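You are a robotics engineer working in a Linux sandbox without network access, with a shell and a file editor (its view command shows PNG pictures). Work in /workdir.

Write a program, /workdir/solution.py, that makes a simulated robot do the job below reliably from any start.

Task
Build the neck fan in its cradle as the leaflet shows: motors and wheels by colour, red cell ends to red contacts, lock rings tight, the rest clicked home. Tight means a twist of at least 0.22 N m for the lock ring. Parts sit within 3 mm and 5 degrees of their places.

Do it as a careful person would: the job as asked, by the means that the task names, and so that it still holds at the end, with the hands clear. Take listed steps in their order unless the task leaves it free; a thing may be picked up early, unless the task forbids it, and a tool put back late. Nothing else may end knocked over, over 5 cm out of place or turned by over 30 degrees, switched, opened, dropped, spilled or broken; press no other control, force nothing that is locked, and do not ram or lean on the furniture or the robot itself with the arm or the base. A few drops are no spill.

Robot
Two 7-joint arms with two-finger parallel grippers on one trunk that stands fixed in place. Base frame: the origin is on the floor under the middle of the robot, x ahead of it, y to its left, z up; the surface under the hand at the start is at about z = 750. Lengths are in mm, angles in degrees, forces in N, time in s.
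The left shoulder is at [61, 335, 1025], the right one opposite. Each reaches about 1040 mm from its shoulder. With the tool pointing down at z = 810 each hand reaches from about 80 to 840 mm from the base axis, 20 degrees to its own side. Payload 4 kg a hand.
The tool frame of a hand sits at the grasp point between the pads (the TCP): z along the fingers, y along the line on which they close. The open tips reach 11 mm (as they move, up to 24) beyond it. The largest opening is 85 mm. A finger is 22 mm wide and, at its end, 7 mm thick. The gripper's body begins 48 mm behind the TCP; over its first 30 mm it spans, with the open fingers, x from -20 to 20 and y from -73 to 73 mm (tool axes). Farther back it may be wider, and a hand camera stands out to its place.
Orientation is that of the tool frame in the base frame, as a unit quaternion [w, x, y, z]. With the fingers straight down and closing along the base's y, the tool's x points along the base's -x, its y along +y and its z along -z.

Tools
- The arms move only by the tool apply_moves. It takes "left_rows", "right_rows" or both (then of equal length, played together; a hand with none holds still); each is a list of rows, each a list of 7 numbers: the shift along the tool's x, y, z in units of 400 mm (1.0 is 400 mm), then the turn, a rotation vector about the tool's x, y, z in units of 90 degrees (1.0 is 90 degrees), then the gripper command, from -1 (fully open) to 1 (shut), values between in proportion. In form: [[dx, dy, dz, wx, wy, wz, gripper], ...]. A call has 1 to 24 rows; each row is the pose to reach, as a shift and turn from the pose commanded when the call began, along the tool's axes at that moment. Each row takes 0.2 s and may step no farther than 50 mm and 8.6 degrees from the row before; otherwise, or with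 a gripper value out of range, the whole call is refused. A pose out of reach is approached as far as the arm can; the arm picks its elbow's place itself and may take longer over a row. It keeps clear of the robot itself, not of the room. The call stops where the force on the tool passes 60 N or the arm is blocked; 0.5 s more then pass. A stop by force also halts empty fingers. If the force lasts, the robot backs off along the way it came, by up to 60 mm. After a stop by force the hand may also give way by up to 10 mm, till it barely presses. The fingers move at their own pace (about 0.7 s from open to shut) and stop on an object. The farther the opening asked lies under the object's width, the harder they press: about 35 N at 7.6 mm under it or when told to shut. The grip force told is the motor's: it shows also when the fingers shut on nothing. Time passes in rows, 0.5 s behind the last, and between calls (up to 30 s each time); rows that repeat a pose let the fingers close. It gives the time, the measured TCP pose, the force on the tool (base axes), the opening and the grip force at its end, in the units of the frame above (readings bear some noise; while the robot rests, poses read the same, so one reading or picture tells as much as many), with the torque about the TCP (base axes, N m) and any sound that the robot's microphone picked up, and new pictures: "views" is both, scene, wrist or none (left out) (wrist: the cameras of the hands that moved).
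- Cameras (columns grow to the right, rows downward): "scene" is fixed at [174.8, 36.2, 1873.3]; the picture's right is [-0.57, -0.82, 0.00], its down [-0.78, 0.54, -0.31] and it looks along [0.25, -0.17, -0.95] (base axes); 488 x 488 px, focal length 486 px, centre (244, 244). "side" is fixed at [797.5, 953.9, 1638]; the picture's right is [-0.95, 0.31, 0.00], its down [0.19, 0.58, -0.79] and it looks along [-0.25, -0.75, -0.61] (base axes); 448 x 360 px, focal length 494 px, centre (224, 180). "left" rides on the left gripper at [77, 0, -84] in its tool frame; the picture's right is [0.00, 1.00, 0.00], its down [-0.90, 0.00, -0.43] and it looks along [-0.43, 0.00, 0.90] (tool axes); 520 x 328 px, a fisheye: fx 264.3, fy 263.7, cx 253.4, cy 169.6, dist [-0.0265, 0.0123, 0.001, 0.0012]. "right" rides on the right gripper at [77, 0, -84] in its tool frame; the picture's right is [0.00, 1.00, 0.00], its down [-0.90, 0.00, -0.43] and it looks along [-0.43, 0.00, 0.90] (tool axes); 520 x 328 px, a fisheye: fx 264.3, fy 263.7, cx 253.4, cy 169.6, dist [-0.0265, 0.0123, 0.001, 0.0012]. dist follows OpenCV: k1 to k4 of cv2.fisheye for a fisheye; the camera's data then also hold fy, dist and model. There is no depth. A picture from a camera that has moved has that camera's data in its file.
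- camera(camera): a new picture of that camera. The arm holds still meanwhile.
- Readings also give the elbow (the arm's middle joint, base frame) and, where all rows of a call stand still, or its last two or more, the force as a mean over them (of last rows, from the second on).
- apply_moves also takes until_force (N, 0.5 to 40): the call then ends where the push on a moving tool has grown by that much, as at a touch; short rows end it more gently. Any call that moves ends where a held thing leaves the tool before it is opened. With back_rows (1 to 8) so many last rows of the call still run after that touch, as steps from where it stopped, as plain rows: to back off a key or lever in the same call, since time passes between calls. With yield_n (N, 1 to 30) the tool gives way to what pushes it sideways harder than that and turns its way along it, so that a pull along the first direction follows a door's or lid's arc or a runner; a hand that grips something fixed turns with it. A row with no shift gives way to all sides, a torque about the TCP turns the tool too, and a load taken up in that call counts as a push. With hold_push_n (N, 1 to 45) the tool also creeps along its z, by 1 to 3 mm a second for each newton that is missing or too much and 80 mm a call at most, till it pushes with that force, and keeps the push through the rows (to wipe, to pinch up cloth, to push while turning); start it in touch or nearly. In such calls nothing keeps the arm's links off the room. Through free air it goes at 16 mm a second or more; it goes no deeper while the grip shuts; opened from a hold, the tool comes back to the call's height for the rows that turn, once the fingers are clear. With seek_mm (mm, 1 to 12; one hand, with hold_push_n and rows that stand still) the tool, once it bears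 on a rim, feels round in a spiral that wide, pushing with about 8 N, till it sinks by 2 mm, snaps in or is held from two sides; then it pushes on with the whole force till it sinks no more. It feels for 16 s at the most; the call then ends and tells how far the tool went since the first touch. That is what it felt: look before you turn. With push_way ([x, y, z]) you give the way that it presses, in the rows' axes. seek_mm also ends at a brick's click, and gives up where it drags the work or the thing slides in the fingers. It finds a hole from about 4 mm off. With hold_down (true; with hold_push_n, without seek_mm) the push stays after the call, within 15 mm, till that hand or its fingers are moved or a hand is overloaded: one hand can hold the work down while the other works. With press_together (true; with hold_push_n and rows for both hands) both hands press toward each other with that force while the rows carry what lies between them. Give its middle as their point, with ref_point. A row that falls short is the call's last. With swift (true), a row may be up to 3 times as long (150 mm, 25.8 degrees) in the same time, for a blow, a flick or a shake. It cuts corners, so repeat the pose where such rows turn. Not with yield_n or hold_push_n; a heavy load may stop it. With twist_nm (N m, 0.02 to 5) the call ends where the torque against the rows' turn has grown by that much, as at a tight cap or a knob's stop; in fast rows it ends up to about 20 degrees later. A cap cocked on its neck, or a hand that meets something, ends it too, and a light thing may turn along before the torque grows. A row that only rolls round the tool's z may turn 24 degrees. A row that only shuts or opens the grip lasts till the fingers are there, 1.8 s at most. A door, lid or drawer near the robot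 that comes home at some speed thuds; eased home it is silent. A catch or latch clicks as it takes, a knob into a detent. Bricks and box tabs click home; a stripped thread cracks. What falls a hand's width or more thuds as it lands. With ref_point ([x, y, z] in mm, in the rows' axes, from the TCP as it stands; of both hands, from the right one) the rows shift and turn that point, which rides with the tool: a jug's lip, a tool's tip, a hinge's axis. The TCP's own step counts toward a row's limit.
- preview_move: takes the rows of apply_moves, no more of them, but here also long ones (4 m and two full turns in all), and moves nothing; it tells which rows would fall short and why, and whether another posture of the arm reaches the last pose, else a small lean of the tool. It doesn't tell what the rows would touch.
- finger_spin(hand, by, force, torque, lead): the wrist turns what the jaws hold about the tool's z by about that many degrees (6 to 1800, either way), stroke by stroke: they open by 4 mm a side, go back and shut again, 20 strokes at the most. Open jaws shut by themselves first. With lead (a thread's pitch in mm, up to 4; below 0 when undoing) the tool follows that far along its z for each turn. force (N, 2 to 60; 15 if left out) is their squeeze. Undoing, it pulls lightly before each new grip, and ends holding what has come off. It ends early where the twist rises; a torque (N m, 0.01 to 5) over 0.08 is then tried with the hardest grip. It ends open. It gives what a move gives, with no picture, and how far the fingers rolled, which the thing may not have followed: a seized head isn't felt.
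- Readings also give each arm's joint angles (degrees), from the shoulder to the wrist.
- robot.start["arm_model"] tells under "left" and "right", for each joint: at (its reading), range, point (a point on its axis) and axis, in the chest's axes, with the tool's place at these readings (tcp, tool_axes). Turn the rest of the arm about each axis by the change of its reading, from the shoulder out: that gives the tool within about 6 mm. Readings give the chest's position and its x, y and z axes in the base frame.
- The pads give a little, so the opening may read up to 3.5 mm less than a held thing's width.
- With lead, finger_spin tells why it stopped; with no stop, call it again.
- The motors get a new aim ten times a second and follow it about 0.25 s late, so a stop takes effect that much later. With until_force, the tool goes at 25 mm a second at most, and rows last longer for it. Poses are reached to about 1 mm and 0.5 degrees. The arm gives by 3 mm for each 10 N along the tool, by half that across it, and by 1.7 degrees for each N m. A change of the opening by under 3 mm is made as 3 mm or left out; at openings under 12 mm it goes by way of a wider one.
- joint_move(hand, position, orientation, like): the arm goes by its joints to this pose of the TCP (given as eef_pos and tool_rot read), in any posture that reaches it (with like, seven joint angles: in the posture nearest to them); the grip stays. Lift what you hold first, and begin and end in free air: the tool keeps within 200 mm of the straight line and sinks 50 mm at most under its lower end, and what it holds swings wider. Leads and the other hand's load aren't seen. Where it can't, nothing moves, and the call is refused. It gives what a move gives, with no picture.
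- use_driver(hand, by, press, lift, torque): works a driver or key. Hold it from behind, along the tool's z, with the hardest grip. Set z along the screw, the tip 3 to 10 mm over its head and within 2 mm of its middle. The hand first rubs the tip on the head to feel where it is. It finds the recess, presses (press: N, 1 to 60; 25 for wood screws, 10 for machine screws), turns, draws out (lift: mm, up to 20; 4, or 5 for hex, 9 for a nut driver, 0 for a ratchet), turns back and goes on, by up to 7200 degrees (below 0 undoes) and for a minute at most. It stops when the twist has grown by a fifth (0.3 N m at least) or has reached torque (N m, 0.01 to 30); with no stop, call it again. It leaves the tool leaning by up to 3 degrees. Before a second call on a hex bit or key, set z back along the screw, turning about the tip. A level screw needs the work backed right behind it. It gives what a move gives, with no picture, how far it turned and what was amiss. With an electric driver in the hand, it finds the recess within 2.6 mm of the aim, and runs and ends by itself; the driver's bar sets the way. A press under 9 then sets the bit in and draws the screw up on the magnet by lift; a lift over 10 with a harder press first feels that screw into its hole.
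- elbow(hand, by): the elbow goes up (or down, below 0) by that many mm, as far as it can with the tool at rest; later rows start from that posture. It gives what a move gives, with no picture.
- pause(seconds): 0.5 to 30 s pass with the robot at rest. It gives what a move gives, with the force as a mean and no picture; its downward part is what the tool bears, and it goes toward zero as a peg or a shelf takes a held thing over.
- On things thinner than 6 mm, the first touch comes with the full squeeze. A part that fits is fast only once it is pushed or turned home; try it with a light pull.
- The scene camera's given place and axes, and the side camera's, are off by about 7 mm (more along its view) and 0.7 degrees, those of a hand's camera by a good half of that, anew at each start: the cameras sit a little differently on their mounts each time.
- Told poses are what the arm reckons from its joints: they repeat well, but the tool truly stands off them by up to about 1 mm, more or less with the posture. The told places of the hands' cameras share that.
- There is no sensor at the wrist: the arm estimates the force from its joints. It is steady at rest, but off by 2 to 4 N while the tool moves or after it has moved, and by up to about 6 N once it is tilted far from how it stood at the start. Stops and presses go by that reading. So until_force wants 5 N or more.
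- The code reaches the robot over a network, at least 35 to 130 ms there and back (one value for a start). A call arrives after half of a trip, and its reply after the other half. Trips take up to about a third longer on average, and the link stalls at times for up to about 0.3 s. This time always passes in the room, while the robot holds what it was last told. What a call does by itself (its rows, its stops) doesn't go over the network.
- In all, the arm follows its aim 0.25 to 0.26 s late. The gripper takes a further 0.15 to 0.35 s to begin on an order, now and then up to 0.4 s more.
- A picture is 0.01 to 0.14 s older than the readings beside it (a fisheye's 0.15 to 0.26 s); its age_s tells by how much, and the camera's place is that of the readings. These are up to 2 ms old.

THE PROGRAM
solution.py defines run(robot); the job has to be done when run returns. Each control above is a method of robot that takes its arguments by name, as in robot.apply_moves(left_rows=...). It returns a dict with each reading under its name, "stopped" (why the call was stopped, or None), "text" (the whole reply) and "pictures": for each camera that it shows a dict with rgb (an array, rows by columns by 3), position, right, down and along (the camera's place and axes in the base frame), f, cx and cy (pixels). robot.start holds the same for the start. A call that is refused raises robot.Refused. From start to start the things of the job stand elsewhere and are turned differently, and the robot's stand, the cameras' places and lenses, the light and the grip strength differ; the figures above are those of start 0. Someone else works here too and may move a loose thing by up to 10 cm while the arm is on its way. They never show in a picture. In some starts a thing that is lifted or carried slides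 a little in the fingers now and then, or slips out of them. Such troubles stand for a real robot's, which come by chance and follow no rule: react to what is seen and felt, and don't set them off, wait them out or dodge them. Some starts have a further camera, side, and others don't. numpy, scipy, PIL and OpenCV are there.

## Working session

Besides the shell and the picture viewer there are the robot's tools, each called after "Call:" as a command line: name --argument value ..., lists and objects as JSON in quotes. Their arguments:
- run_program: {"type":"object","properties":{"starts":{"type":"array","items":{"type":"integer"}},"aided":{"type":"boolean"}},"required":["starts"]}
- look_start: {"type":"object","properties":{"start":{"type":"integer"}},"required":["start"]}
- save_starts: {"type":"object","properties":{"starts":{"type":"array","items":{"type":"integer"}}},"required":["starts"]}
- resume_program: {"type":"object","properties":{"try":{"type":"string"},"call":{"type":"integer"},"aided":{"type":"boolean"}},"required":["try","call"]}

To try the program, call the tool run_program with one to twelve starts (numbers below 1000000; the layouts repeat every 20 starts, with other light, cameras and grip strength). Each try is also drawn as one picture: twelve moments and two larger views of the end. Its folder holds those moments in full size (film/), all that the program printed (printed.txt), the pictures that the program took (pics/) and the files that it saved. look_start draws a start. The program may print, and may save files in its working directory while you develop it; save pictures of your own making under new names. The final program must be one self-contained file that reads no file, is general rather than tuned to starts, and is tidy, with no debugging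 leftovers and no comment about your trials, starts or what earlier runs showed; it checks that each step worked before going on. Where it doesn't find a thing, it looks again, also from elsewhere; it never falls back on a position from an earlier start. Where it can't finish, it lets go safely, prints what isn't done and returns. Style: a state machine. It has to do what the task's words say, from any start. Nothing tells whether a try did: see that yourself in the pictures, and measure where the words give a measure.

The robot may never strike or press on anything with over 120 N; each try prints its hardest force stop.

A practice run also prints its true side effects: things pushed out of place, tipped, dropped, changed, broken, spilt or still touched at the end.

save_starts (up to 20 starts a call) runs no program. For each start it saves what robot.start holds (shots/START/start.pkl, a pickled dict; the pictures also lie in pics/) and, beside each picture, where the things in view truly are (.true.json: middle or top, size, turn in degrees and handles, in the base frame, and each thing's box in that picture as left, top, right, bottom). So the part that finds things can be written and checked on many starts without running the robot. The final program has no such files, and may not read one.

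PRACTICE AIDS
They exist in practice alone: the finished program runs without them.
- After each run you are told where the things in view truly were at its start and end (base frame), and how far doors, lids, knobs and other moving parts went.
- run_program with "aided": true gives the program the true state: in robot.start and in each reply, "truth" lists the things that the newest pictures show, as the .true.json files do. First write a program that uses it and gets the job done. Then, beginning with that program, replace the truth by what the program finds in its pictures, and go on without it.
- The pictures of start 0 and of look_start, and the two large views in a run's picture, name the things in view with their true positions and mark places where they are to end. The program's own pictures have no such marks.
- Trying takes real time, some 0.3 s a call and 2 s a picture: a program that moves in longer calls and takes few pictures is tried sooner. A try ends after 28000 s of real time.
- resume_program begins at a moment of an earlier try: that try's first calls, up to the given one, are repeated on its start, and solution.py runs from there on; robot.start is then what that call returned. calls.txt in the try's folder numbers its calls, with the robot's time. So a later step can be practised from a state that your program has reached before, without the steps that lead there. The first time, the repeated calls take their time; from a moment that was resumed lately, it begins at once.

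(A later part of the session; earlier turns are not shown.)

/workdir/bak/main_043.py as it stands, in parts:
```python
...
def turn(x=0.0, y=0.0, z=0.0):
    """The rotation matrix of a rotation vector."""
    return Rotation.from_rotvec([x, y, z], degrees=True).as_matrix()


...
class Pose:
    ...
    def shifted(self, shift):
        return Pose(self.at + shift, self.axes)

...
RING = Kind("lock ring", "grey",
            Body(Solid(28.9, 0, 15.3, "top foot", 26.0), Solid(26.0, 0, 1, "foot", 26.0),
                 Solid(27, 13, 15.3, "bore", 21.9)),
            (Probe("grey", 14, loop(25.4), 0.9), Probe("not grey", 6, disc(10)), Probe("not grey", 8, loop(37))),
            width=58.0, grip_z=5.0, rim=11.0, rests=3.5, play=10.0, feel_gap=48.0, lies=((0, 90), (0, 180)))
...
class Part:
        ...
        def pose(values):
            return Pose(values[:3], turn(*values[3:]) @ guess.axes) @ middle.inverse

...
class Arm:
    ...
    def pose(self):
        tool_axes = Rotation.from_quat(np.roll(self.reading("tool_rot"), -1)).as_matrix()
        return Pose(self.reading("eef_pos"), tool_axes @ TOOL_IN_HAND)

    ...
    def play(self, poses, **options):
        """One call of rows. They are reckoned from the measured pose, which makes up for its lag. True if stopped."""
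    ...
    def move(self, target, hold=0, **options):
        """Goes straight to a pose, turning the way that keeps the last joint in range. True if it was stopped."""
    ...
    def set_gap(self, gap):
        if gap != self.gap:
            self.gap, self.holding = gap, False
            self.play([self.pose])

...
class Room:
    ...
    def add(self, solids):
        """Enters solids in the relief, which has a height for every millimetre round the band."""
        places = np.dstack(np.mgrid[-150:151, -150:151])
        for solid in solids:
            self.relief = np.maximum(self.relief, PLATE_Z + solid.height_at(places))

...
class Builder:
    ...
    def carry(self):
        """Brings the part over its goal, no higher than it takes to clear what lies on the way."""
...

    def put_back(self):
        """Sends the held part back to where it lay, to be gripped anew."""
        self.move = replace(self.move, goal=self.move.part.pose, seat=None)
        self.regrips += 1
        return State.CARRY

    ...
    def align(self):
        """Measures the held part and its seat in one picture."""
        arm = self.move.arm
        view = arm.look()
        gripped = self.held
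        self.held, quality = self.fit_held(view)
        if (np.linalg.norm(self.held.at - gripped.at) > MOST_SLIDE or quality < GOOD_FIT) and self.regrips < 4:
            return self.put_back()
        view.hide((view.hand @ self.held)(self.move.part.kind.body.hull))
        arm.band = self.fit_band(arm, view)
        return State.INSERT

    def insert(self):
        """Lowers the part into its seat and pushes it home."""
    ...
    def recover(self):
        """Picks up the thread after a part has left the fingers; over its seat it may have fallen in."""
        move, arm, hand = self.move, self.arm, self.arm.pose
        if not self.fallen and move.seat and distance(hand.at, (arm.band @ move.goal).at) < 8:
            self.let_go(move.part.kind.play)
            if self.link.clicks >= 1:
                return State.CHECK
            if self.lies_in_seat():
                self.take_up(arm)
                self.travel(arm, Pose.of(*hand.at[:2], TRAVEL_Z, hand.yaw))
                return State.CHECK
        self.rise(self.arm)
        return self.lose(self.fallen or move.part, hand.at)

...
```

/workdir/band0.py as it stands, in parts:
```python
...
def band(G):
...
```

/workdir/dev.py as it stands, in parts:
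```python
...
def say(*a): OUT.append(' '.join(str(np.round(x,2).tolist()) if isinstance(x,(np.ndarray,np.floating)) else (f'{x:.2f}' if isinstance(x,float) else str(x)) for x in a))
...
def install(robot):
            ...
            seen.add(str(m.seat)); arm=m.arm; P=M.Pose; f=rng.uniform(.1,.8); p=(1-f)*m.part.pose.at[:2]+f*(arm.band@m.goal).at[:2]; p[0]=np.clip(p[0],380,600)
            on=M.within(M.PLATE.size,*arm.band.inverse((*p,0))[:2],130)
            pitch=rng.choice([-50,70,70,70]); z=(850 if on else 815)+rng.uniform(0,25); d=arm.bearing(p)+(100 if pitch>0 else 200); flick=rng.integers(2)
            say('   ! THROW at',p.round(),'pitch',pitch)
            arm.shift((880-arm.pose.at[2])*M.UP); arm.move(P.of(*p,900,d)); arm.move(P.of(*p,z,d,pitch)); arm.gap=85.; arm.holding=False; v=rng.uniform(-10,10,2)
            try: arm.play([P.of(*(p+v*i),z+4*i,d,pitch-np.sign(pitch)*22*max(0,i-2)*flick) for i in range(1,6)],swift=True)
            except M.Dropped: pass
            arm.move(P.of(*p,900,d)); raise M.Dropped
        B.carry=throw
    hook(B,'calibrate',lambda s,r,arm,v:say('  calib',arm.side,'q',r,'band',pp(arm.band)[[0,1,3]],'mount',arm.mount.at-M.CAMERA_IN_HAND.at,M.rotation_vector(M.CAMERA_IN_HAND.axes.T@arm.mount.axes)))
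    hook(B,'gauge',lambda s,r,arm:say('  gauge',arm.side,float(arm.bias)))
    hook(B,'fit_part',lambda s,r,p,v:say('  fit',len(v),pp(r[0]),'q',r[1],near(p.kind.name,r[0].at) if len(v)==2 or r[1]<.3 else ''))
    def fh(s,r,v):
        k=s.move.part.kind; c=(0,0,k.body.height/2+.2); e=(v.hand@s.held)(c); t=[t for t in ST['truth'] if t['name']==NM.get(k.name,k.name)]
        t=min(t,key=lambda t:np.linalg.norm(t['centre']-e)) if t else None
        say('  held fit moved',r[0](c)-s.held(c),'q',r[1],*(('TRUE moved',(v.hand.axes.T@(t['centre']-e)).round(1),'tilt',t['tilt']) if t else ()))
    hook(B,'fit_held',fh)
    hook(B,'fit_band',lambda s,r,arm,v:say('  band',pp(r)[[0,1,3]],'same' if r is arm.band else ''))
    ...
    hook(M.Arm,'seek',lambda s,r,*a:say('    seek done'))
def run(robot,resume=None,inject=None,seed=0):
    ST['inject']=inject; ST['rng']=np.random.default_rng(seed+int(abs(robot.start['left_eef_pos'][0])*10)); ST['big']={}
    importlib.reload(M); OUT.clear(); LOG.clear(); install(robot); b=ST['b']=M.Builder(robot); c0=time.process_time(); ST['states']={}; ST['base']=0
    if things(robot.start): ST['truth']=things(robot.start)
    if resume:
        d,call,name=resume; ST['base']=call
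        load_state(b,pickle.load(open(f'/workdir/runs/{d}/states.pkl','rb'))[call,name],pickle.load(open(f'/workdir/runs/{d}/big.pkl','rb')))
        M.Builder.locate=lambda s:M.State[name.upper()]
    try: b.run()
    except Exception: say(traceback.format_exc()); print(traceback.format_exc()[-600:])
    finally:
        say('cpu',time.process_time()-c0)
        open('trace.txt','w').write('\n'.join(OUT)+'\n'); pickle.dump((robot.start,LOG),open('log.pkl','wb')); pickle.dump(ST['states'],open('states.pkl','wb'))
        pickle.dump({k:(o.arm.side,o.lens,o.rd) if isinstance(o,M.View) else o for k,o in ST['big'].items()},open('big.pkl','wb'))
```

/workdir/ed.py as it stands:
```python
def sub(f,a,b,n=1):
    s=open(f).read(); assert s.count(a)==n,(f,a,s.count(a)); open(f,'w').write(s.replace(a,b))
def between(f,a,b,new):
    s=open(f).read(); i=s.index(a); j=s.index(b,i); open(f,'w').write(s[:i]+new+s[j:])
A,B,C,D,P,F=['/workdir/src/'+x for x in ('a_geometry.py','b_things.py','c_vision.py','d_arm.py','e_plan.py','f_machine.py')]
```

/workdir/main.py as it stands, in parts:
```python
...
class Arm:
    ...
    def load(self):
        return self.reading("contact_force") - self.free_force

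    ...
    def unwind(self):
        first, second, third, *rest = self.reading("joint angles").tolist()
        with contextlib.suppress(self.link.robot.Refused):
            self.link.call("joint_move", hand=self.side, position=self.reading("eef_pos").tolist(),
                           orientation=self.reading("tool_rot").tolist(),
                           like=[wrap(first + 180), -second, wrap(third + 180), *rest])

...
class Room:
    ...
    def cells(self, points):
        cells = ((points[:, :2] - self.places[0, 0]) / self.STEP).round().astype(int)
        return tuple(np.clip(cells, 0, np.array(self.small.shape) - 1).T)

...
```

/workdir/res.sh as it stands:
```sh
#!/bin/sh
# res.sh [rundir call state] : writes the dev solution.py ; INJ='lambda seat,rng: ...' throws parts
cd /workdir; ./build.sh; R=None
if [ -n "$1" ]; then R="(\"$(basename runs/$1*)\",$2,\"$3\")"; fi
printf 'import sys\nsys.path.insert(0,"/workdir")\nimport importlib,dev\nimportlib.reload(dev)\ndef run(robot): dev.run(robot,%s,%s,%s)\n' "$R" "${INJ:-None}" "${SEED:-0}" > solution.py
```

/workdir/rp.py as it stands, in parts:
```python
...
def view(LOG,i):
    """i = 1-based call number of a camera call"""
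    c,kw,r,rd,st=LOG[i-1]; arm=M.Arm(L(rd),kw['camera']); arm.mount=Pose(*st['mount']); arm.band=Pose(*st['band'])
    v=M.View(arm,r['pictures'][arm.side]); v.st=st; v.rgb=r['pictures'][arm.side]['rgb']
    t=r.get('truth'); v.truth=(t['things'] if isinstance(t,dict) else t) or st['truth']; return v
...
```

View /workdir/runs/043_start81/film.png

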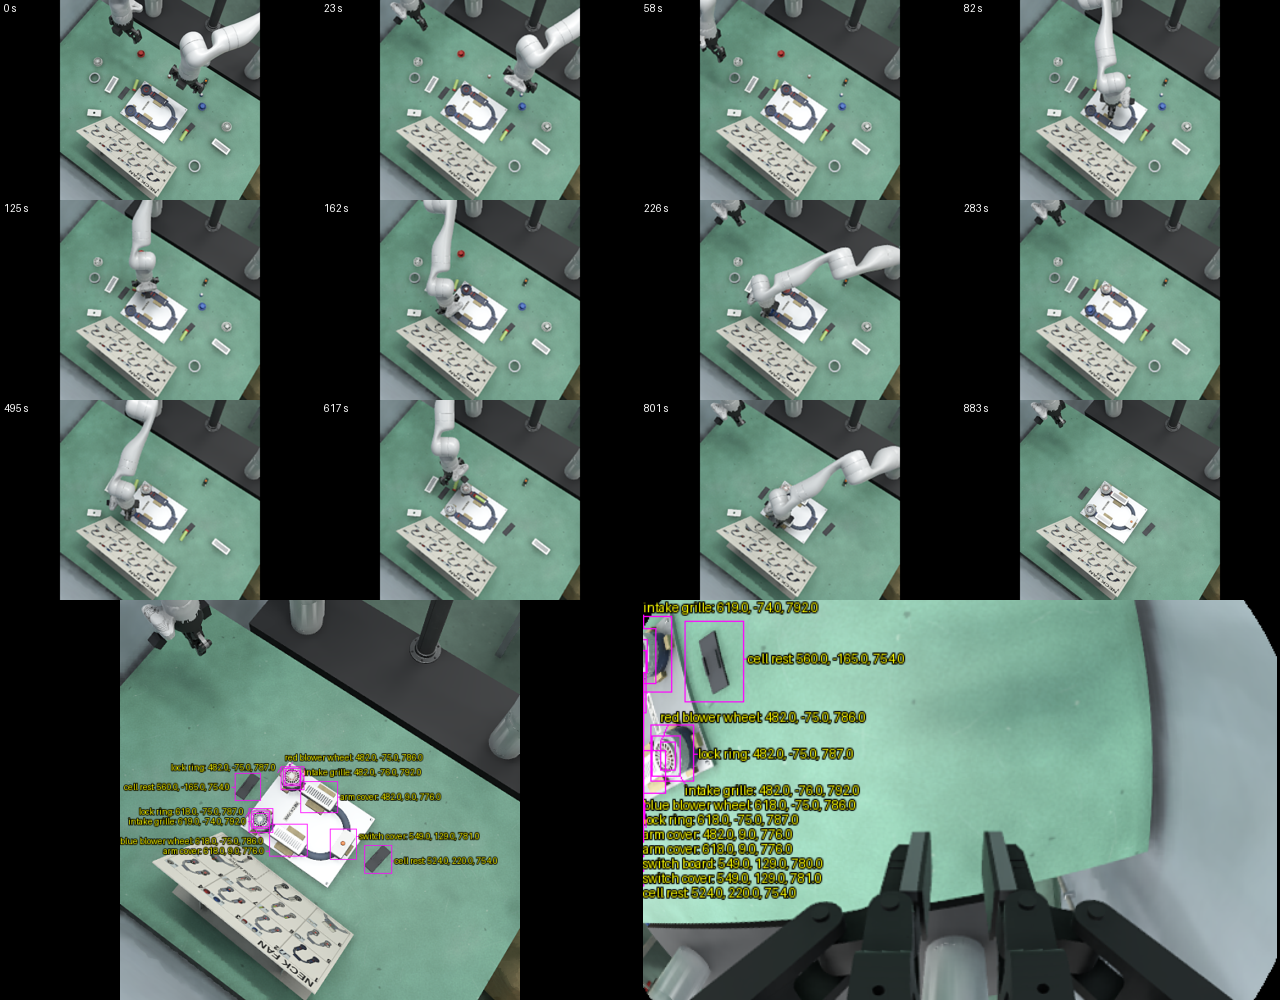

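```bash
cd /workdir; cat > cells.py <<'E'
"""cells.py RUN : top-down crop of each tray from the picture that shows most lime there (pods at the top)"""
import sys,glob,json,numpy as np,cv2,os
BY={0:-129,1:21,2:21,3:-129,4:-29,5:-29,6:-79,7:-129,8:-29,9:-29,10:-29,11:-29,12:-29,13:-29,14:-79,15:-29,16:71,17:-79,18:71,19:None}
BY[19]=float(os.environ.get('BY19',21))
cols=[]
for d in sorted(glob.glob(f'runs/{sys.argv[1]}_*'),key=lambda d:int(d.split('start')[1])):
    n=int(d.split('start')[1]); by=BY[n%20]; tiles=[]
    for x in (482,618):
        G=np.array([[(x-u,by-12+v,777) for u in np.arange(-22,22,.5)] for v in np.arange(-52,52,.5)]); best=(-1,None)
        for j in sorted(glob.glob(d+'/pics/*.json'))[30:]:
            c=json.load(open(j))
            if 'dist' not in c: continue
            q=(G-c['position'])@np.array([c['right'],c['down'],c['along']]).T; r=np.hypot(q[...,0],q[...,1]); a=np.arctan2(r,q[...,2])
            b=a*np.polyval([*c['dist'][::-1],1],a*a)/r; px=(q[...,:2]*b[...,None]*(c['f'],c['fy'])+(c['cx'],c['cy'])).astype(np.float32)
            im=cv2.remap(cv2.imread(j[:-4]+'png'),px,None,cv2.INTER_LINEAR).astype(int); B,Gr,R=np.moveaxis(im[30:-30,30:-30],2,0)
            s=((Gr>1.5*B)&(R>1.2*B)&(Gr>R)).mean()+.5*((R>1.8*Gr)&(R>60)).mean()+.05*min(np.ptp(px[:,44],axis=0).max(),150)/150
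            if s>best[0]: best=(s,im.astype(np.uint8))
        tiles.append(best[1])
    t=np.vstack(tiles); cv2.putText(t,str(n),(2,12),0,.45,(0,255,255)); cols.append(t)
cv2.imwrite('v/cells.png',np.hstack(cols))
E
grep -h "calib right" runs/0*_start{19,39,59}/trace.txt 2>/dev/null | cut -c1-60 | head -2; python cells.py 043
```

```text
  calib right q 0.83 band [549.44, 20.65, 0.07] mount [1.55,
  calib right q 0.82 band [549.96, 21.0, -0.02] mount [1.7, 
```

View /workdir/v/cells.png

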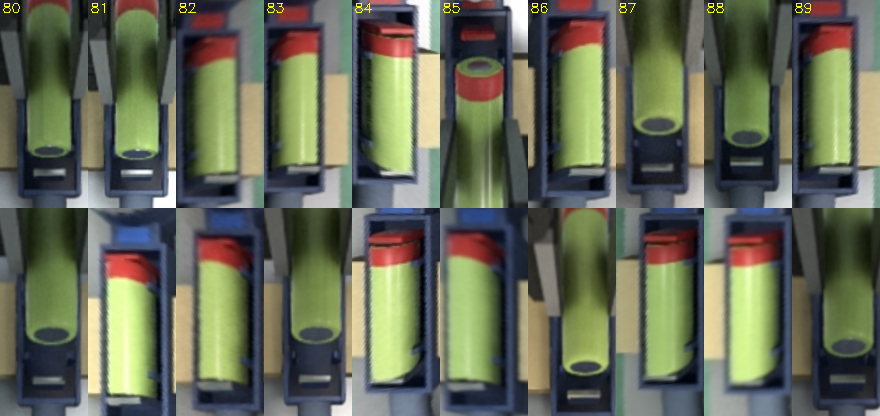

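```bash
cd /workdir; cat > /tmp/e8.py <<'E'
import sys; sys.path.insert(0,'/workdir')
from ed import *
sub('/workdir/dev.py',"        B.carry=throw\n",'''        def slip(s):
            m=s.move; rng=ST['rng']
            if m.seat is None or str(m.seat) in seen: return carry(s)
            seen.add(str(m.seat))
            if not ST['inject'](m.seat,rng): return carry(s)
            arm=m.arm; P=M.Pose; k=m.part.kind; start=arm.pose.at.copy(); carry(s); over=arm.pose; home=arm.band@m.goal@s.held.inverse
            if rng.random()<0.5:
                h=rng.uniform(min(k.rim+8,over.at[2]-home.at[2]),over.at[2]-home.at[2]); off=rng.uniform(-3,3,2); tl=rng.uniform(-10,10,2)
                say('   ! SLIP over seat h',round(h),off.round(1),tl.round())
                p=P(home.at+(*off,h),M.turn(*tl,0)@home.axes); arm.move(p,hold=1); arm.set_gap(k.width+5); arm.move(P(p.at+(0,0,8),home.axes))
            else:
                d=rng.uniform(10,130); u=(start-over.at)*(1,1,0); u/=np.linalg.norm(u); say('   ! SLIP on the way d',round(d),(over.at+d*u).round())
                arm.move(over.shifted((d+36)*u),hold=1); arm.holding=False; arm.gap=k.width+8
                arm.play([over.shifted(max(d+36-18*i,-5)*u) for i in range(1,6)])
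            arm.holding=False; raise M.Dropped
        B.carry=slip if ST.get('mode')=='slip' else throw
''')
sub('/workdir/dev.py',"def run(robot,resume=None,inject=None,seed=0):\n","def run(robot,resume=None,inject=None,seed=0,mode='slip'):\n    ST['mode']=mode\n")
sub(F,'''        move, arm, hand = self.move, self.arm, self.arm.pose
''','''        move, arm, hand = self.move, self.arm, self.arm.pose
        print(f"The {(self.fallen or move.part).kind.name} has slipped out of the fingers.")
''')
sub(F,'''        self.move = replace(self.move, goal=self.move.part.pose, seat=None)
''','''        print(f"The {self.move.part.kind.name} {reason}, so it is gripped anew.")
        self.move = replace(self.move, goal=self.move.part.pose, seat=None)
''')
sub(F,'def put_back(self):','def put_back(self, reason):')
sub(F,'''            return self.put_back()
        view.hide''','''            return self.put_back("has slid in the fingers")
        view.hide''')
sub(F,'''            return self.put_back()
        if kind is RING''','''            return self.put_back("does not go into its seat")
        if kind is RING''')
E
python /tmp/e8.py; INJ='lambda seat,rng: rng.random()<0.25' SEED=1 ./res.sh; python -c "import dev"; cat summ.py
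```

```text
"""summ.py run... : only the unusual lines of traces"""
import sys,glob,re,json
for n in sys.argv[1:]:
    for d in sorted(glob.glob(f'/workdir/runs/{n}_*')):
        try: T=open(d+'/trace.txt').read().split('\n')
        except FileNotFoundError: print(d,'no trace'); continue
        print('##',d.split('/')[-1],open(d+'/printed.txt').read().strip()[:90].replace('\n',' '),T[-2])
        head=None; nsur=0; last=None
        for l in T:
            if l.startswith('=='): head=re.sub(r'\.0\b','',l[4:].split(' gy')[0]); continue
            show=None
            if l.startswith('survey'): nsur+=1; show=l if nsur>1 else None
            elif re.match(r'(?!locate|plan|inspect|grasp|carry|align|insert|check|screw|finish|cpu)[a-zA-Z]',l): show=l
            elif l.startswith('  calib') and float(l.split()[3])<.6: show=l
            elif l.startswith('  fit 2'):
                m=re.match(r'  fit 2 (\[.*?\]) q ([\d.-]+)(?: TRUE (\[.*?\]))?',l); p=json.loads(m[1]); t=json.loads(m[3]) if m[3] else p
                if float(m[2])<.5 or max(abs(p[0]-t[0]),abs(p[1]-t[1]))>1.9: show=l
            elif l.startswith('  held fit'):
                v=[json.loads(x) for x in re.findall(r'\[.*?\]',l)]
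                if max(abs(x) for a in v for x in a)>1.5: show=l
            elif 'held None' in l or 'stir' in l or 'EXC' in l or 'same' in l or l.startswith(('  File','   !')): show=l
            elif l.startswith('     #'):
                m=re.search(r'rolled: ([\d.]+)',l)
                if not(l.endswith('heard: snap') or (m and 600<float(m[1])<800 and 'twist' in l)): show=l
            if 'first touch' in l: show=(last or '')+' SEEK '+re.sub(r'.*first touch: ','',l)[:70]
            if l.startswith('    touch'): last=l
            if show:
                if head: print(' =',head); head=None
                print('    '+show.strip()[:150])
```

Call:
run_program --starts '[90,91,92,93,94,95,96,97,99]' --aided true

```text
start 90: the program ran to its end; ended at 918 s after 621 calls; force stops 0; side effects: none; picture: runs/044_start90/film.png
truly, at the start (base frame, mm): intake grille middle [565.0, -330.0, 759.0], turned -40.0 degrees; intake grille middle [537.0, 251.0, 759.0], turned 106.0 degrees; red motor middle [400.0, -140.0, 761.0], turned 92.0 degrees; blue motor middle [448.0, 187.0, 761.0], turned -134.0 degrees; red blower wheel middle [441.0, -214.0, 761.0], turned -127.0 degrees; blue blower wheel middle [345.0, 111.0, 761.0], turned 147.0 degrees; lock ring middle [727.0, -383.0, 758.0], turned -168.0 degrees; lock ring middle [629.0, 261.0, 758.0], turned 36.0 degrees; battery cell middle [531.0, -211.0, 763.0], turned -90.0 degrees; battery cell middle [640.0, 139.0, 759.0], turned 137.0 degrees; arm cover middle [318.0, -226.0, 759.0], turned -39.0 degrees; arm cover middle [406.0, 397.0, 759.0], turned -103.0 degrees; switch board middle [537.0, 408.0, 764.0], turned -94.0 degrees; switch cover middle [408.0, -529.0,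 759.0], turned 77.0 degrees; cell rest middle [560.0, 165.0, 754.0], turned 0.0 degrees; cell rest middle [531.0, -211.0, 754.0], turned 0.0 degrees
truly, at the end (base frame, mm): intake grille middle [618.0, -125.0, 792.0], turned 36.0 degrees; intake grille middle [482.0, -125.0, 792.0], turned 115.0 degrees; red motor middle [482.0, -125.0, 780.0], turned 106.0 degrees; blue motor middle [618.0, -125.0, 780.0], turned -119.0 degrees; red blower wheel middle [482.0, -125.0, 786.0], turned -97.0 degrees; blue blower wheel middle [618.0, -125.0, 786.0], turned 162.0 degrees; lock ring middle [618.0, -125.0, 787.0], turned -107.0 degrees; lock ring middle [482.0, -125.0, 787.0], turned 23.0 degrees; battery cell middle [618.0, -41.0, 772.0], turned -175.0 degrees; battery cell middle [482.0, -41.0, 772.0], turned -180.0 degrees; arm cover middle [618.0, -41.0, 776.0], turned 0.0 degrees; arm cover middle [482.0, -41.0, 776.0], turned -180.0 degrees; switch board middle [550.0, 79.0, 780.0], turned -180.0 degrees; switch cover middle [550.0, 79.0, 781.0], turned -180.0 degrees; cell rest middle [531.0, -211.0, 754.0], turned 0.0 degrees; cell rest middle [560.0, 165.0, 754.0], turned 0.0 degrees
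The intake grille has slipped out of the fingers.
The cell has slipped out of the fingers.
The neck fan is built.

start 91: the program ran to its end; ended at 1496 s after 900 calls; force stops 0; side effects: none; picture: runs/044_start91/film.png
truly, at the start (base frame, mm): intake grille middle [355.0, -422.0, 759.0], turned -168.0 degrees; intake grille middle [489.0, 463.0, 759.0], turned 46.0 degrees; red motor middle [464.0, -313.0, 761.0], turned 150.0 degrees; blue motor middle [474.0, 166.0, 761.0], turned 62.0 degrees; red blower wheel middle [409.0, -243.0, 761.0], turned 36.0 degrees; blue blower wheel middle [333.0, 149.0, 761.0], turned 23.0 degrees; lock ring middle [653.0, -362.0, 758.0], turned 101.0 degrees; lock ring middle [605.0, 347.0, 758.0], turned 129.0 degrees; battery cell middle [665.0, -234.0, 759.0], turned 16.0 degrees; battery cell middle [640.0, 172.0, 759.0], turned 45.0 degrees; arm cover middle [310.0, -84.0, 759.0], turned 124.0 degrees; arm cover middle [505.0, 245.0, 759.0], turned 73.0 degrees; switch board middle [362.0, 379.0, 764.0], turned -66.0 degrees; switch cover middle [525.0, -455.0, 759.0], turned -46.0 degrees; cell rest middle [560.0, -215.0, 754.0], turned 0.0 degrees; neck band middle [550.0, -29.0, 772.0], turned 0.0 degrees
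truly, at the end (base frame, mm): intake grille middle [618.0, -124.0, 792.0], turned 162.0 degrees; intake grille middle [482.0, -125.0, 792.0], turned 30.0 degrees; red motor middle [482.0, -125.0, 780.0], turned -102.0 degrees; blue motor middle [618.0, -125.0, 780.0], turned -29.0 degrees; red blower wheel middle [482.0, -125.0, 786.0], turned -96.0 degrees; blue blower wheel middle [618.0, -125.0, 786.0], turned -81.0 degrees; lock ring middle [618.0, -125.0, 787.0], turned 42.0 degrees; lock ring middle [482.0, -125.0, 787.0], turned 114.0 degrees; battery cell middle [482.0, -41.0, 772.0], turned 1.0 degrees; battery cell middle [618.0, -41.0, 773.0], turned -180.0 degrees; arm cover middle [618.0, -41.0, 776.0], turned -180.0 degrees; arm cover middle [482.0, -41.0, 776.0], turned 0.0 degrees; switch board middle [549.0, 79.0, 780.0], turned 1.0 degrees; switch cover middle [549.0, 79.0, 781.0], turned 0.0 degrees; cell rest middle [560.0, -215.0, 754.0], turned 0.0 degrees; cell rest middle [560.0, 165.0, 754.0], turned 0.0 degrees
The red motor has slipped out of the fingers.
The red wheel has slipped out of the fingers.
The arm cover has slipped out of the fingers.
The neck fan is built.

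start 92: the program ran to its end; ended at 3639 s after 2122 calls; force stops 0; side effects: none; picture: runs/044_start92/film.png
truly, at the start (base frame, mm): intake grille middle [666.0, -244.0, 759.0], turned -118.0 degrees; intake grille middle [337.0, 34.0, 759.0], turned 12.0 degrees; red motor middle [308.0, -65.0, 761.0], turned 1.0 degrees; blue motor middle [478.0, 165.0, 761.0], turned -129.0 degrees; red blower wheel middle [412.0, -217.0, 761.0], turned -31.0 degrees; blue blower wheel middle [380.0, 175.0, 761.0], turned 119.0 degrees; lock ring middle [595.0, -335.0, 758.0], turned 14.0 degrees; lock ring middle [598.0, 344.0, 758.0], turned -112.0 degrees; battery cell middle [561.0, -238.0, 763.0], turned -114.0 degrees; battery cell middle [618.0, 197.0, 762.0], turned -83.0 degrees; arm cover middle [386.0, -141.0, 759.0], turned -71.0 degrees; arm cover middle [485.0, 455.0, 759.0], turned 122.0 degrees; switch board middle [419.0, 321.0, 764.0], turned 23.0 degrees; switch cover middle [364.0, -403.0, 759.0], turned -77.0 degrees; neck band middle [550.0, -29.0, 772.0], turned 0.0 degrees; cell rest middle [561.0, -238.0, 754.0], turned -24.0 degrees
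truly, at the end (base frame, mm): intake grille middle [472.0, -485.0, 787.0], turned 30.0 degrees; intake grille middle [456.0, -351.0, 798.0], turned 114.0 degrees; red motor middle [471.0, -484.0, 775.0], turned 163.0 degrees; blue motor middle [455.0, -350.0, 786.0], turned -168.0 degrees; red blower wheel middle [472.0, -485.0, 781.0], turned 96.0 degrees; blue blower wheel middle [456.0, -350.0, 792.0], turned -144.0 degrees; lock ring middle [456.0, -350.0, 797.0], turned 165.0 degrees; lock ring middle [353.0, 6.0, 758.0], turned 7.0 degrees; battery cell middle [561.0, -238.0, 763.0], turned -114.0 degrees; battery cell middle [618.0, 197.0, 762.0], turned -83.0 degrees; arm cover middle [387.0, -144.0, 759.0], turned -69.0 degrees; arm cover middle [485.0, 455.0, 759.0], turned 122.0 degrees; switch board middle [419.0, 321.0, 764.0], turned 23.0 degrees; switch cover middle [373.0, -390.0, 760.0], turned -62.0 degrees; neck band middle [368.0, -428.0, 779.0], turned 97.0 degrees; cell rest middle [561.0, -238.0, 754.0], turned -24.0 degrees
The red motor has slipped out of the fingers.
The blue motor has slipped out of the fingers.
The intake grille has slipped out of the fingers.
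The lock ring has slipped out of the fingers.
The lock ring has slipped out of the fingers.
Not done: lock ring (red side), lock ring (blue side), cell (red side), cell (blue side), arm cover (red side), arm cover (blue side), switch board (nape), switch cover (nape)

start 93: the program ran to its end; ended at 1609 s after 941 calls; force stops 0; side effects: none; picture: runs/044_start93/film.png
truly, at the start (base frame, mm): intake grille middle [381.0, -318.0, 759.0], turned 141.0 degrees; intake grille middle [300.0, 146.0, 759.0], turned -89.0 degrees; red motor middle [401.0, -222.0, 761.0], turned -66.0 degrees; blue motor middle [366.0, 21.0, 761.0], turned -124.0 degrees; red blower wheel middle [368.0, -119.0, 761.0], turned -88.0 degrees; blue blower wheel middle [418.0, 167.0, 761.0], turned 43.0 degrees; lock ring middle [590.0, -357.0, 758.0], turned -74.0 degrees; lock ring middle [601.0, 275.0, 758.0], turned 102.0 degrees; battery cell middle [594.0, -217.0, 763.0], turned -169.0 degrees; battery cell middle [655.0, 172.0, 759.0], turned 22.0 degrees; arm cover middle [661.0, -233.0, 759.0], turned 170.0 degrees; arm cover middle [546.0, 420.0, 759.0], turned -111.0 degrees; switch board middle [390.0, 429.0, 764.0], turned -131.0 degrees; switch cover middle [439.0, -431.0, 759.0], turned 133.0 degrees; cell rest middle [560.0, -215.0, 754.0], turned 0.0 degrees; neck band middle [550.0, -29.0, 772.0], turned 0.0 degrees
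truly, at the end (base frame, mm): intake grille middle [482.0, -124.0, 792.0], turned -175.0 degrees; intake grille middle [618.0, -125.0, 792.0], turned -89.0 degrees; red motor middle [482.0, -125.0, 780.0], turned -36.0 degrees; blue motor middle [618.0, -125.0, 780.0], turned 0.0 degrees; red blower wheel middle [482.0, -125.0, 786.0], turned -74.0 degrees; blue blower wheel middle [618.0, -125.0, 786.0], turned 98.0 degrees; lock ring middle [618.0, -125.0, 787.0], turned -30.0 degrees; lock ring middle [482.0, -125.0, 787.0], turned 87.0 degrees; battery cell middle [618.0, -41.0, 772.0], turned 0.0 degrees; battery cell middle [482.0, -41.0, 772.0], turned 0.0 degrees; arm cover middle [618.0, -41.0, 776.0], turned 180.0 degrees; arm cover middle [482.0, -41.0, 776.0], turned 180.0 degrees; switch board middle [550.0, 79.0, 780.0], turned -180.0 degrees; switch cover middle [550.0, 79.0, 781.0], turned 180.0 degrees; cell rest middle [560.0, -215.0, 754.0], turned 0.0 degrees; cell rest middle [560.0, 165.0, 754.0], turned 0.0 degrees
The blue motor has slipped out of the fingers.
The blue wheel has slipped out of the fingers.
The cell has slipped out of the fingers.
The arm cover has slipped out of the fingers.
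The switch cover has slipped out of the fingers.
The neck fan is built.

start 94: the program ran to its end; ended at 1349 s after 844 calls; force stops 0; side effects: none; picture: runs/044_start94/film.png
truly, at the start (base frame, mm): intake grille middle [362.0, -92.0, 759.0], turned 86.0 degrees; intake grille middle [326.0, 404.0, 759.0], turned 71.0 degrees; red motor middle [402.0, -201.0, 761.0], turned -109.0 degrees; blue motor middle [559.0, 189.0, 761.0], turned -122.0 degrees; red blower wheel middle [281.0, -265.0, 761.0], turned 56.0 degrees; blue blower wheel middle [454.0, 166.0, 761.0], turned -100.0 degrees; lock ring middle [499.0, -531.0, 758.0], turned -119.0 degrees; lock ring middle [572.0, 313.0, 758.0], turned -114.0 degrees; battery cell middle [613.0, -256.0, 763.0], turned -104.0 degrees; battery cell middle [650.0, 97.0, 759.0], turned -98.0 degrees; arm cover middle [618.0, -393.0, 759.0], turned -177.0 degrees; arm cover middle [365.0, 151.0, 759.0], turned 14.0 degrees; switch board middle [640.0, 218.0, 764.0], turned 21.0 degrees; switch cover middle [473.0, -291.0, 759.0], turned 172.0 degrees; cell rest middle [560.0, 115.0, 754.0], turned 0.0 degrees; cell rest middle [613.0, -256.0, 754.0], turned -14.0 degrees
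truly, at the end (base frame, mm): intake grille middle [482.0, -176.0, 792.0], turned 87.0 degrees; intake grille middle [618.0, -175.0, 792.0], turned -133.0 degrees; red motor middle [482.0, -175.0, 780.0], turned -140.0 degrees; blue motor middle [618.0, -175.0, 780.0], turned -107.0 degrees; red blower wheel middle [482.0, -175.0, 786.0], turned 86.0 degrees; blue blower wheel middle [618.0, -175.0, 786.0], turned -70.0 degrees; lock ring middle [618.0, -175.0, 787.0], turned -22.0 degrees; lock ring middle [482.0, -175.0, 787.0], turned -139.0 degrees; battery cell middle [618.0, -91.0, 772.0], turned 0.0 degrees; battery cell middle [482.0, -91.0, 772.0], turned 0.0 degrees; arm cover middle [618.0, -91.0, 776.0], turned 0.0 degrees; arm cover middle [482.0, -91.0, 776.0], turned 0.0 degrees; switch board middle [549.0, 29.0, 780.0], turned 0.0 degrees; switch cover middle [549.0, 29.0, 781.0], turned -180.0 degrees; cell rest middle [613.0, -256.0, 754.0], turned -14.0 degrees; cell rest middle [560.0, 115.0, 754.0], turned 0.0 degrees
The red motor has slipped out of the fingers.
The intake grille has slipped out of the fingers.
The arm cover has slipped out of the fingers.
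The switch board has slipped out of the fingers.
The neck fan is built.

start 95: the program ran to its end; ended at 3590 s after 1660 calls; force stops 1, the hardest at 60 N; side effects: none; picture: runs/044_start95/film.png
truly, at the start (base frame, mm): intake grille middle [555.0, -529.0, 759.0], turned -100.0 degrees; intake grille middle [280.0, 263.0, 759.0], turned 113.0 degrees; red motor middle [455.0, -182.0, 761.0], turned -144.0 degrees; blue motor middle [399.0, 116.0, 761.0], turned 67.0 degrees; red blower wheel middle [493.0, -285.0, 761.0], turned -39.0 degrees; blue blower wheel middle [452.0, 272.0, 761.0], turned -69.0 degrees; lock ring middle [726.0, -329.0, 758.0], turned -88.0 degrees; lock ring middle [539.0, 322.0, 758.0], turned 144.0 degrees; battery cell middle [656.0, -231.0, 759.0], turned -137.0 degrees; battery cell middle [512.0, 128.0, 759.0], turned -108.0 degrees; arm cover middle [325.0, -110.0, 759.0], turned -66.0 degrees; arm cover middle [616.0, 249.0, 759.0], turned 178.0 degrees; switch board middle [410.0, 483.0, 764.0], turned -161.0 degrees; switch cover middle [332.0, -271.0, 759.0], turned 71.0 degrees; cell rest middle [520.0, 168.0, 754.0], turned -2.0 degrees; cell rest middle [560.0, -215.0, 754.0], turned 0.0 degrees
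truly, at the end (base frame, mm): intake grille middle [439.0, -41.0, 803.0], turned -81.0 degrees; intake grille middle [363.0, 71.0, 791.0], turned 71.0 degrees; red blower wheel middle [363.0, 70.0, 785.0], turned -40.0 degrees; blue blower wheel middle [439.0, -42.0, 798.0], turned -155.0 degrees; lock ring middle [439.0, -42.0, 798.0], turned -95.0 degrees; lock ring middle [363.0, 70.0, 786.0], turned 75.0 degrees; battery cell middle [433.0, 116.0, 771.0], turned -56.0 degrees; battery cell middle [509.0, 4.0, 784.0], turned 80.0 degrees; arm cover middle [495.0, -395.0, 759.0], turned -8.0 degrees; arm cover middle [617.0, 250.0, 759.0], turned 178.0 degrees; switch board middle [410.0, 483.0, 764.0], turned -161.0 degrees; switch cover middle [332.0, -271.0, 759.0], turned 71.0 degrees; cell rest middle [560.0, -215.0, 754.0], turned 0.0 degrees; cell rest middle [520.0, 168.0, 754.0], turned -2.0 degrees
The red motor has slipped out of the fingers.
The red wheel has slipped out of the fingers.
The arm cover has slipped out of the fingers.
The arm cover does not go into its seat, so it is gripped anew.
The arm cover does not go into its seat, so it is gripped anew.
The arm cover does not go into its seat, so it is gripped anew.
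Not done: arm cover (red side), arm cover (blue side), switch board (nape), switch cover (nape)

start 96: the program ran to its end; ended at 1798 s after 1026 calls; force stops 0; side effects: none; picture: runs/044_start96/film.png
truly, at the start (base frame, mm): intake grille middle [579.0, -267.0, 759.0], turned 66.0 degrees; intake grille middle [373.0, 477.0, 759.0], turned -125.0 degrees; red motor middle [409.0, -94.0, 761.0], turned 166.0 degrees; blue motor middle [375.0, 184.0, 761.0], turned 179.0 degrees; red blower wheel middle [491.0, -113.0, 761.0], turned 75.0 degrees; blue blower wheel middle [515.0, 308.0, 761.0], turned 15.0 degrees; lock ring middle [675.0, -237.0, 758.0], turned -138.0 degrees; lock ring middle [639.0, 513.0, 758.0], turned 126.0 degrees; battery cell middle [595.0, -156.0, 763.0], turned -78.0 degrees; battery cell middle [595.0, 286.0, 763.0], turned -66.0 degrees; arm cover middle [412.0, -257.0, 759.0], turned -34.0 degrees; arm cover middle [372.0, 387.0, 759.0], turned -119.0 degrees; switch board middle [320.0, 215.0, 764.0], turned -23.0 degrees; switch cover middle [564.0, -358.0, 759.0], turned -156.0 degrees; cell rest middle [595.0, -156.0, 754.0], turned 12.0 degrees; cell rest middle [595.0, 286.0, 754.0], turned 24.0 degrees
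truly, at the end (base frame, mm): intake grille middle [618.0, -25.0, 792.0], turned 141.0 degrees; intake grille middle [483.0, -25.0, 792.0], turned -155.0 degrees; blue motor middle [618.0, -25.0, 780.0], turned -151.0 degrees; red blower wheel middle [482.0, -25.0, 786.0], turned 90.0 degrees; blue blower wheel middle [618.0, -25.0, 786.0], turned 15.0 degrees; lock ring middle [618.0, -25.0, 787.0], turned -76.0 degrees; lock ring middle [482.0, -25.0, 787.0], turned 103.0 degrees; battery cell middle [482.0, 59.0, 772.0], turned 1.0 degrees; battery cell middle [618.0, 59.0, 772.0], turned 1.0 degrees; arm cover middle [482.0, 59.0, 776.0], turned 0.0 degrees; arm cover middle [618.0, 59.0, 776.0], turned -180.0 degrees; switch board middle [549.0, 179.0, 780.0], turned 0.0 degrees; switch cover middle [549.0, 179.0, 781.0], turned -179.0 degrees; cell rest middle [595.0, -156.0, 754.0], turned 12.0 degrees; cell rest middle [595.0, 286.0, 754.0], turned 24.0 degrees
The lock ring has slipped out of the fingers.
The cell has slipped out of the fingers.
The arm cover has slipped out of the fingers.
The arm cover has slipped out of the fingers.
The switch board has slipped out of the fingers.
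The neck fan is built.

start 97: the program ran to its end; ended at 1083 s after 657 calls; force stops 0; side effects: none; picture: runs/044_start97/film.png
truly, at the start (base frame, mm): intake grille middle [678.0, -309.0, 759.0], turned 164.0 degrees; intake grille middle [507.0, 369.0, 759.0], turned -156.0 degrees; red motor middle [320.0, -197.0, 761.0], turned -101.0 degrees; blue motor middle [530.0, 196.0, 761.0], turned 154.0 degrees; red blower wheel middle [485.0, -322.0, 761.0], turned -14.0 degrees; blue blower wheel middle [371.0, 107.0, 761.0], turned -36.0 degrees; lock ring middle [627.0, -458.0, 758.0], turned 0.0 degrees; lock ring middle [540.0, 276.0, 758.0], turned -160.0 degrees; battery cell middle [565.0, -320.0, 759.0], turned -127.0 degrees; battery cell middle [550.0, 98.0, 759.0], turned -96.0 degrees; arm cover middle [290.0, -382.0, 759.0], turned 23.0 degrees; arm cover middle [648.0, 107.0, 759.0], turned 4.0 degrees; switch board middle [459.0, 170.0, 764.0], turned 37.0 degrees; switch cover middle [439.0, -491.0, 759.0], turned -11.0 degrees; cell rest middle [569.0, 148.0, 754.0], turned -7.0 degrees; cell rest middle [560.0, -265.0, 754.0], turned 0.0 degrees
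truly, at the end (base frame, mm): intake grille middle [618.0, -175.0, 792.0], turned -65.0 degrees; intake grille middle [482.0, -175.0, 792.0], turned -171.0 degrees; blue motor middle [618.0, -175.0, 780.0], turned -177.0 degrees; red blower wheel middle [482.0, -175.0, 786.0], turned 31.0 degrees; blue blower wheel middle [618.0, -175.0, 786.0], turned -22.0 degrees; lock ring middle [618.0, -175.0, 787.0], turned 76.0 degrees; lock ring middle [482.0, -175.0, 787.0], turned 175.0 degrees; battery cell middle [618.0, -91.0, 773.0], turned 0.0 degrees; battery cell middle [482.0, -91.0, 772.0], turned 0.0 degrees; arm cover middle [618.0, -91.0, 776.0], turned -180.0 degrees; arm cover middle [482.0, -91.0, 776.0], turned 0.0 degrees; switch board middle [549.0, 29.0, 780.0], turned 0.0 degrees; switch cover middle [549.0, 29.0, 781.0], turned 0.0 degrees; cell rest middle [560.0, -265.0, 754.0], turned 0.0 degrees; cell rest middle [569.0, 148.0, 754.0], turned -7.0 degrees
The intake grille has slipped out of the fingers.
The cell has slipped out of the fingers.
The arm cover has slipped out of the fingers.
The switch cover has slipped out of the fingers.
The neck fan is built.

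start 99: the program ran to its end; ended at 1118 s after 686 calls; force stops 0; side effects: none; picture: runs/044_start99/film.png
truly, at the start (base frame, mm): intake grille middle [383.0, -267.0, 759.0], turned 101.0 degrees; intake grille middle [467.0, 404.0, 759.0], turned -57.0 degrees; red motor middle [302.0, -97.0, 761.0], turned -18.0 degrees; blue motor middle [362.0, 117.0, 761.0], turned -22.0 degrees; red blower wheel middle [376.0, -155.0, 761.0], turned 168.0 degrees; blue blower wheel middle [391.0, 236.0, 761.0], turned -63.0 degrees; lock ring middle [481.0, -354.0, 758.0], turned -109.0 degrees; lock ring middle [623.0, 299.0, 758.0], turned -161.0 degrees; battery cell middle [541.0, -164.0, 763.0], turned -96.0 degrees; battery cell middle [710.0, 167.0, 759.0], turned 71.0 degrees; arm cover middle [565.0, -217.0, 759.0], turned -92.0 degrees; arm cover middle [637.0, 444.0, 759.0], turned -15.0 degrees; switch board middle [240.0, 91.0, 764.0], turned -37.0 degrees; switch cover middle [658.0, -329.0, 759.0], turned 113.0 degrees; cell rest middle [570.0, -165.0, 754.0], turned -4.0 degrees; cell rest middle [560.0, 215.0, 754.0], turned 0.0 degrees
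truly, at the end (base frame, mm): intake grille middle [618.0, -75.0, 792.0], turned 146.0 degrees; intake grille middle [482.0, -75.0, 792.0], turned -50.0 degrees; red motor middle [482.0, -75.0, 780.0], turned -17.0 degrees; blue motor middle [618.0, -75.0, 780.0], turned -21.0 degrees; red blower wheel middle [482.0, -75.0, 786.0], turned 50.0 degrees; blue blower wheel middle [618.0, -75.0, 786.0], turned -107.0 degrees; lock ring middle [618.0, -75.0, 787.0], turned -59.0 degrees; lock ring middle [482.0, -75.0, 787.0], turned -172.0 degrees; battery cell middle [482.0, 9.0, 772.0], turned 0.0 degrees; battery cell middle [618.0, 9.0, 773.0], turned 1.0 degrees; arm cover middle [482.0, 9.0, 776.0], turned 0.0 degrees; arm cover middle [618.0, 9.0, 776.0], turned -180.0 degrees; switch board middle [549.0, 129.0, 780.0], turned 0.0 degrees; switch cover middle [549.0, 129.0, 781.0], turned -180.0 degrees; cell rest middle [570.0, -166.0, 754.0], turned -4.0 degrees; cell rest middle [560.0, 215.0, 754.0], turned 0.0 degrees
The red wheel has slipped out of the fingers.
The cell has slipped out of the fingers.
The neck fan is built.
```

```bash
cd /workdir; f(){ grep -E "^==|SLIP|^(recover|survey)|lie at|pinch|way|left the|pushed|rolled|stopped" runs/044_start$1/trace.txt | sed -E 's/floors \[[^]]*\] //; s/ gy .*//; s/\.0([],])/\1/g' | cut -c1-165; }; f 92 | awk '/^==  lock ring/{p=1} p' | head -22; echo ......; f 95 | awk '/^==  arm cover/{p=1} p' | head -14
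```

```text
==  lock ring (blue side) right cost 1.26 from [595, -335, 750, -0]
   ! SLIP over seat h 21 [-1.6, 1.4] [2, -7]
recover #1194 t=1740
  lie at [618, -125] 3 -> [615.2, -122.9, 780.1] tilt 94 q 0.54 col 0.96 TRUE [618, -125, 791] y73.0 t0 z[783, 799]
  lie at [616, -124] 3 -> [620.4, -129.9, 779.7] tilt 92 q 0.53 col 0.95 TRUE [618, -125, 791] y73.0 t0 z[783, 799]
  lie at [595, -336] 3 -> [594.5, -320.4, 778.9] tilt 90 q 0.01 col 0.00 TRUE [618, -125, 791] y73.0 t0 z[783, 799]
  pinch False width 15.30 opening 28.80 at [620, -128, 827, -151, -0] tilt 2 risk 8.00
  lie at [620, -130] 3 -> [618, -125.1, 790.7] tilt 2 q 0.61 col 0.99 TRUE [618, -125, 791] y73.0 t0 z[783, 799]
  pinch True width 57.79 opening 58.40 at [618, -125, 803, -179, -0] tilt 1 risk 0.00
  way right cost 10.38 grip [618, -125, 803, -179, -0] release [350, 2, 750, -131, -0] tilt 0
  lie at [552, -29] 3 -> [554.7, -47.9, 764.6] tilt 12 q 0.14 col 1.00 TRUE [349, 2, 783] y121.0 t0 z[775, 791]
  lie at [289, 44] 3 -> [285.9, 49.5, 780.5] tilt 89 q 0.42 col 0.02 TRUE [349, 2, 783] y121.0 t0 z[775, 791]
  lie at [245, -76] 3 -> [240.3, -86.4, 778.9] tilt 93 q 0.46 col 0.51 TRUE [349, 2, 783] y121.0 t0 z[775, 791]
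  lie at [182, 31] 3 -> [182.7, 38.4, 782.1] tilt 82 q 0.32 col 0.26 TRUE [349, 2, 783] y121.0 t0 z[775, 791]
  lie at [350, 2] 3 -> [349, 2.3, 758.4] tilt 2 q 0.52 col 0.72 TRUE [349, 2, 783] y121.0 t0 z[775, 791]
  pinch True width 57.72 opening 58.90 at [361, 4, 774, -176, -0] tilt 2 risk 1.58
  way right cost 13.00 grip [361, 4, 774, -176, -0] release [494, -412, 750, 169, -0] tilt 0
  lie at [554, -28] 3 -> [550, -44.4, 771.9] tilt 7 q 0.13 col 1.00 TRUE [482, -409, 783] y106.0 t0 z[775, 791]
  lie at [392, -380] 3 -> [396.9, -390.6, 794.5] tilt 89 q 0.33 col 0.47 TRUE [482, -409, 783] y106.0 t0 z[775, 791]
  lie at [388, -397] 3 -> [383.9, -403.3, 794.3] tilt 97 q 0.36 col 0.70 TRUE [482, -409, 783] y106.0 t0 z[775, 791]
  lie at [360, -364] 3 -> [365.8, -373.4, 794] tilt 96 q 0.26 col 0.52 TRUE [482, -409, 783] y106.0 t0 z[775, 791]
  lie at [494, -412] 3 -> [482.1, -409.4, 760.5] tilt 3 q 0.59 col 0.70 TRUE [482, -409, 783] y106.0 t0 z[775, 791]
......
==  arm cover (blue side) right cost 1.90 from [324, -110, 750, 20]
   ! SLIP on the way d 50 [569, -52, 846]
recover #623 t=1041
  lie at [618, -41] 3 -> [615, -40.9, 759.1] tilt 0 q 1.00 col 1.00 TRUE [548, -57, 767] y-1.0 t0 z[758, 777]
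  lie at [544, -38] 3 -> [548.1, -45.8, 767.1] tilt 0 q 0.57 col 1.00 TRUE [548, -57, 767] y-1.0 t0 z[758, 777]
  lie at [548, -99] 3 -> [547.5, -92.5, 766.6] tilt 1 q 0.48 col 1.00 TRUE [548, -57, 767] y-1.0 t0 z[758, 777]
  lie at [566, -40] 3 -> [561.2, -30.9, 792.3] tilt 89 q 0.45 col 1.00 TRUE [548, -57, 767] y-1.0 t0 z[758, 777]
  lie at [621, -40] 3 -> [617.8, -41.5, 759.2] tilt 179 q 0.73 col 0.51 TRUE [548, -57, 767] y-1.0 t0 z[758, 777]
  pinch True width 33.70 opening 34.00 at [617, -73, 783, -90, -0] tilt 1 risk 0.00
  way right cost 16.44 grip [617, -73, 783, -90, -0] release [350, 2, 750, -41, -0] tilt 0
  lie at [308, 12] 3 -> [317.9, 16.2, 771.7] tilt 85 q 0.58 col 0.07 TRUE [548, -57, 767] y-1.0 t0 z[758, 777]
  lie at [551, 49] 3 -> [548.9, 34.8, 770.8] tilt 6 q 0.16 col 1.00 TRUE [548, -57, 767] y-1.0 t0 z[758, 777]
  lie at [264, -99] 3 -> [257.6, -97.3, 759] tilt 180 q 0.61 col 0.30 TRUE [548, -57, 767] y-1.0 t0 z[758, 777]
  pinch True width 33.70 opening 34.00 at [256, -96, 775, 139, -0] tilt 0 risk 0.00
```

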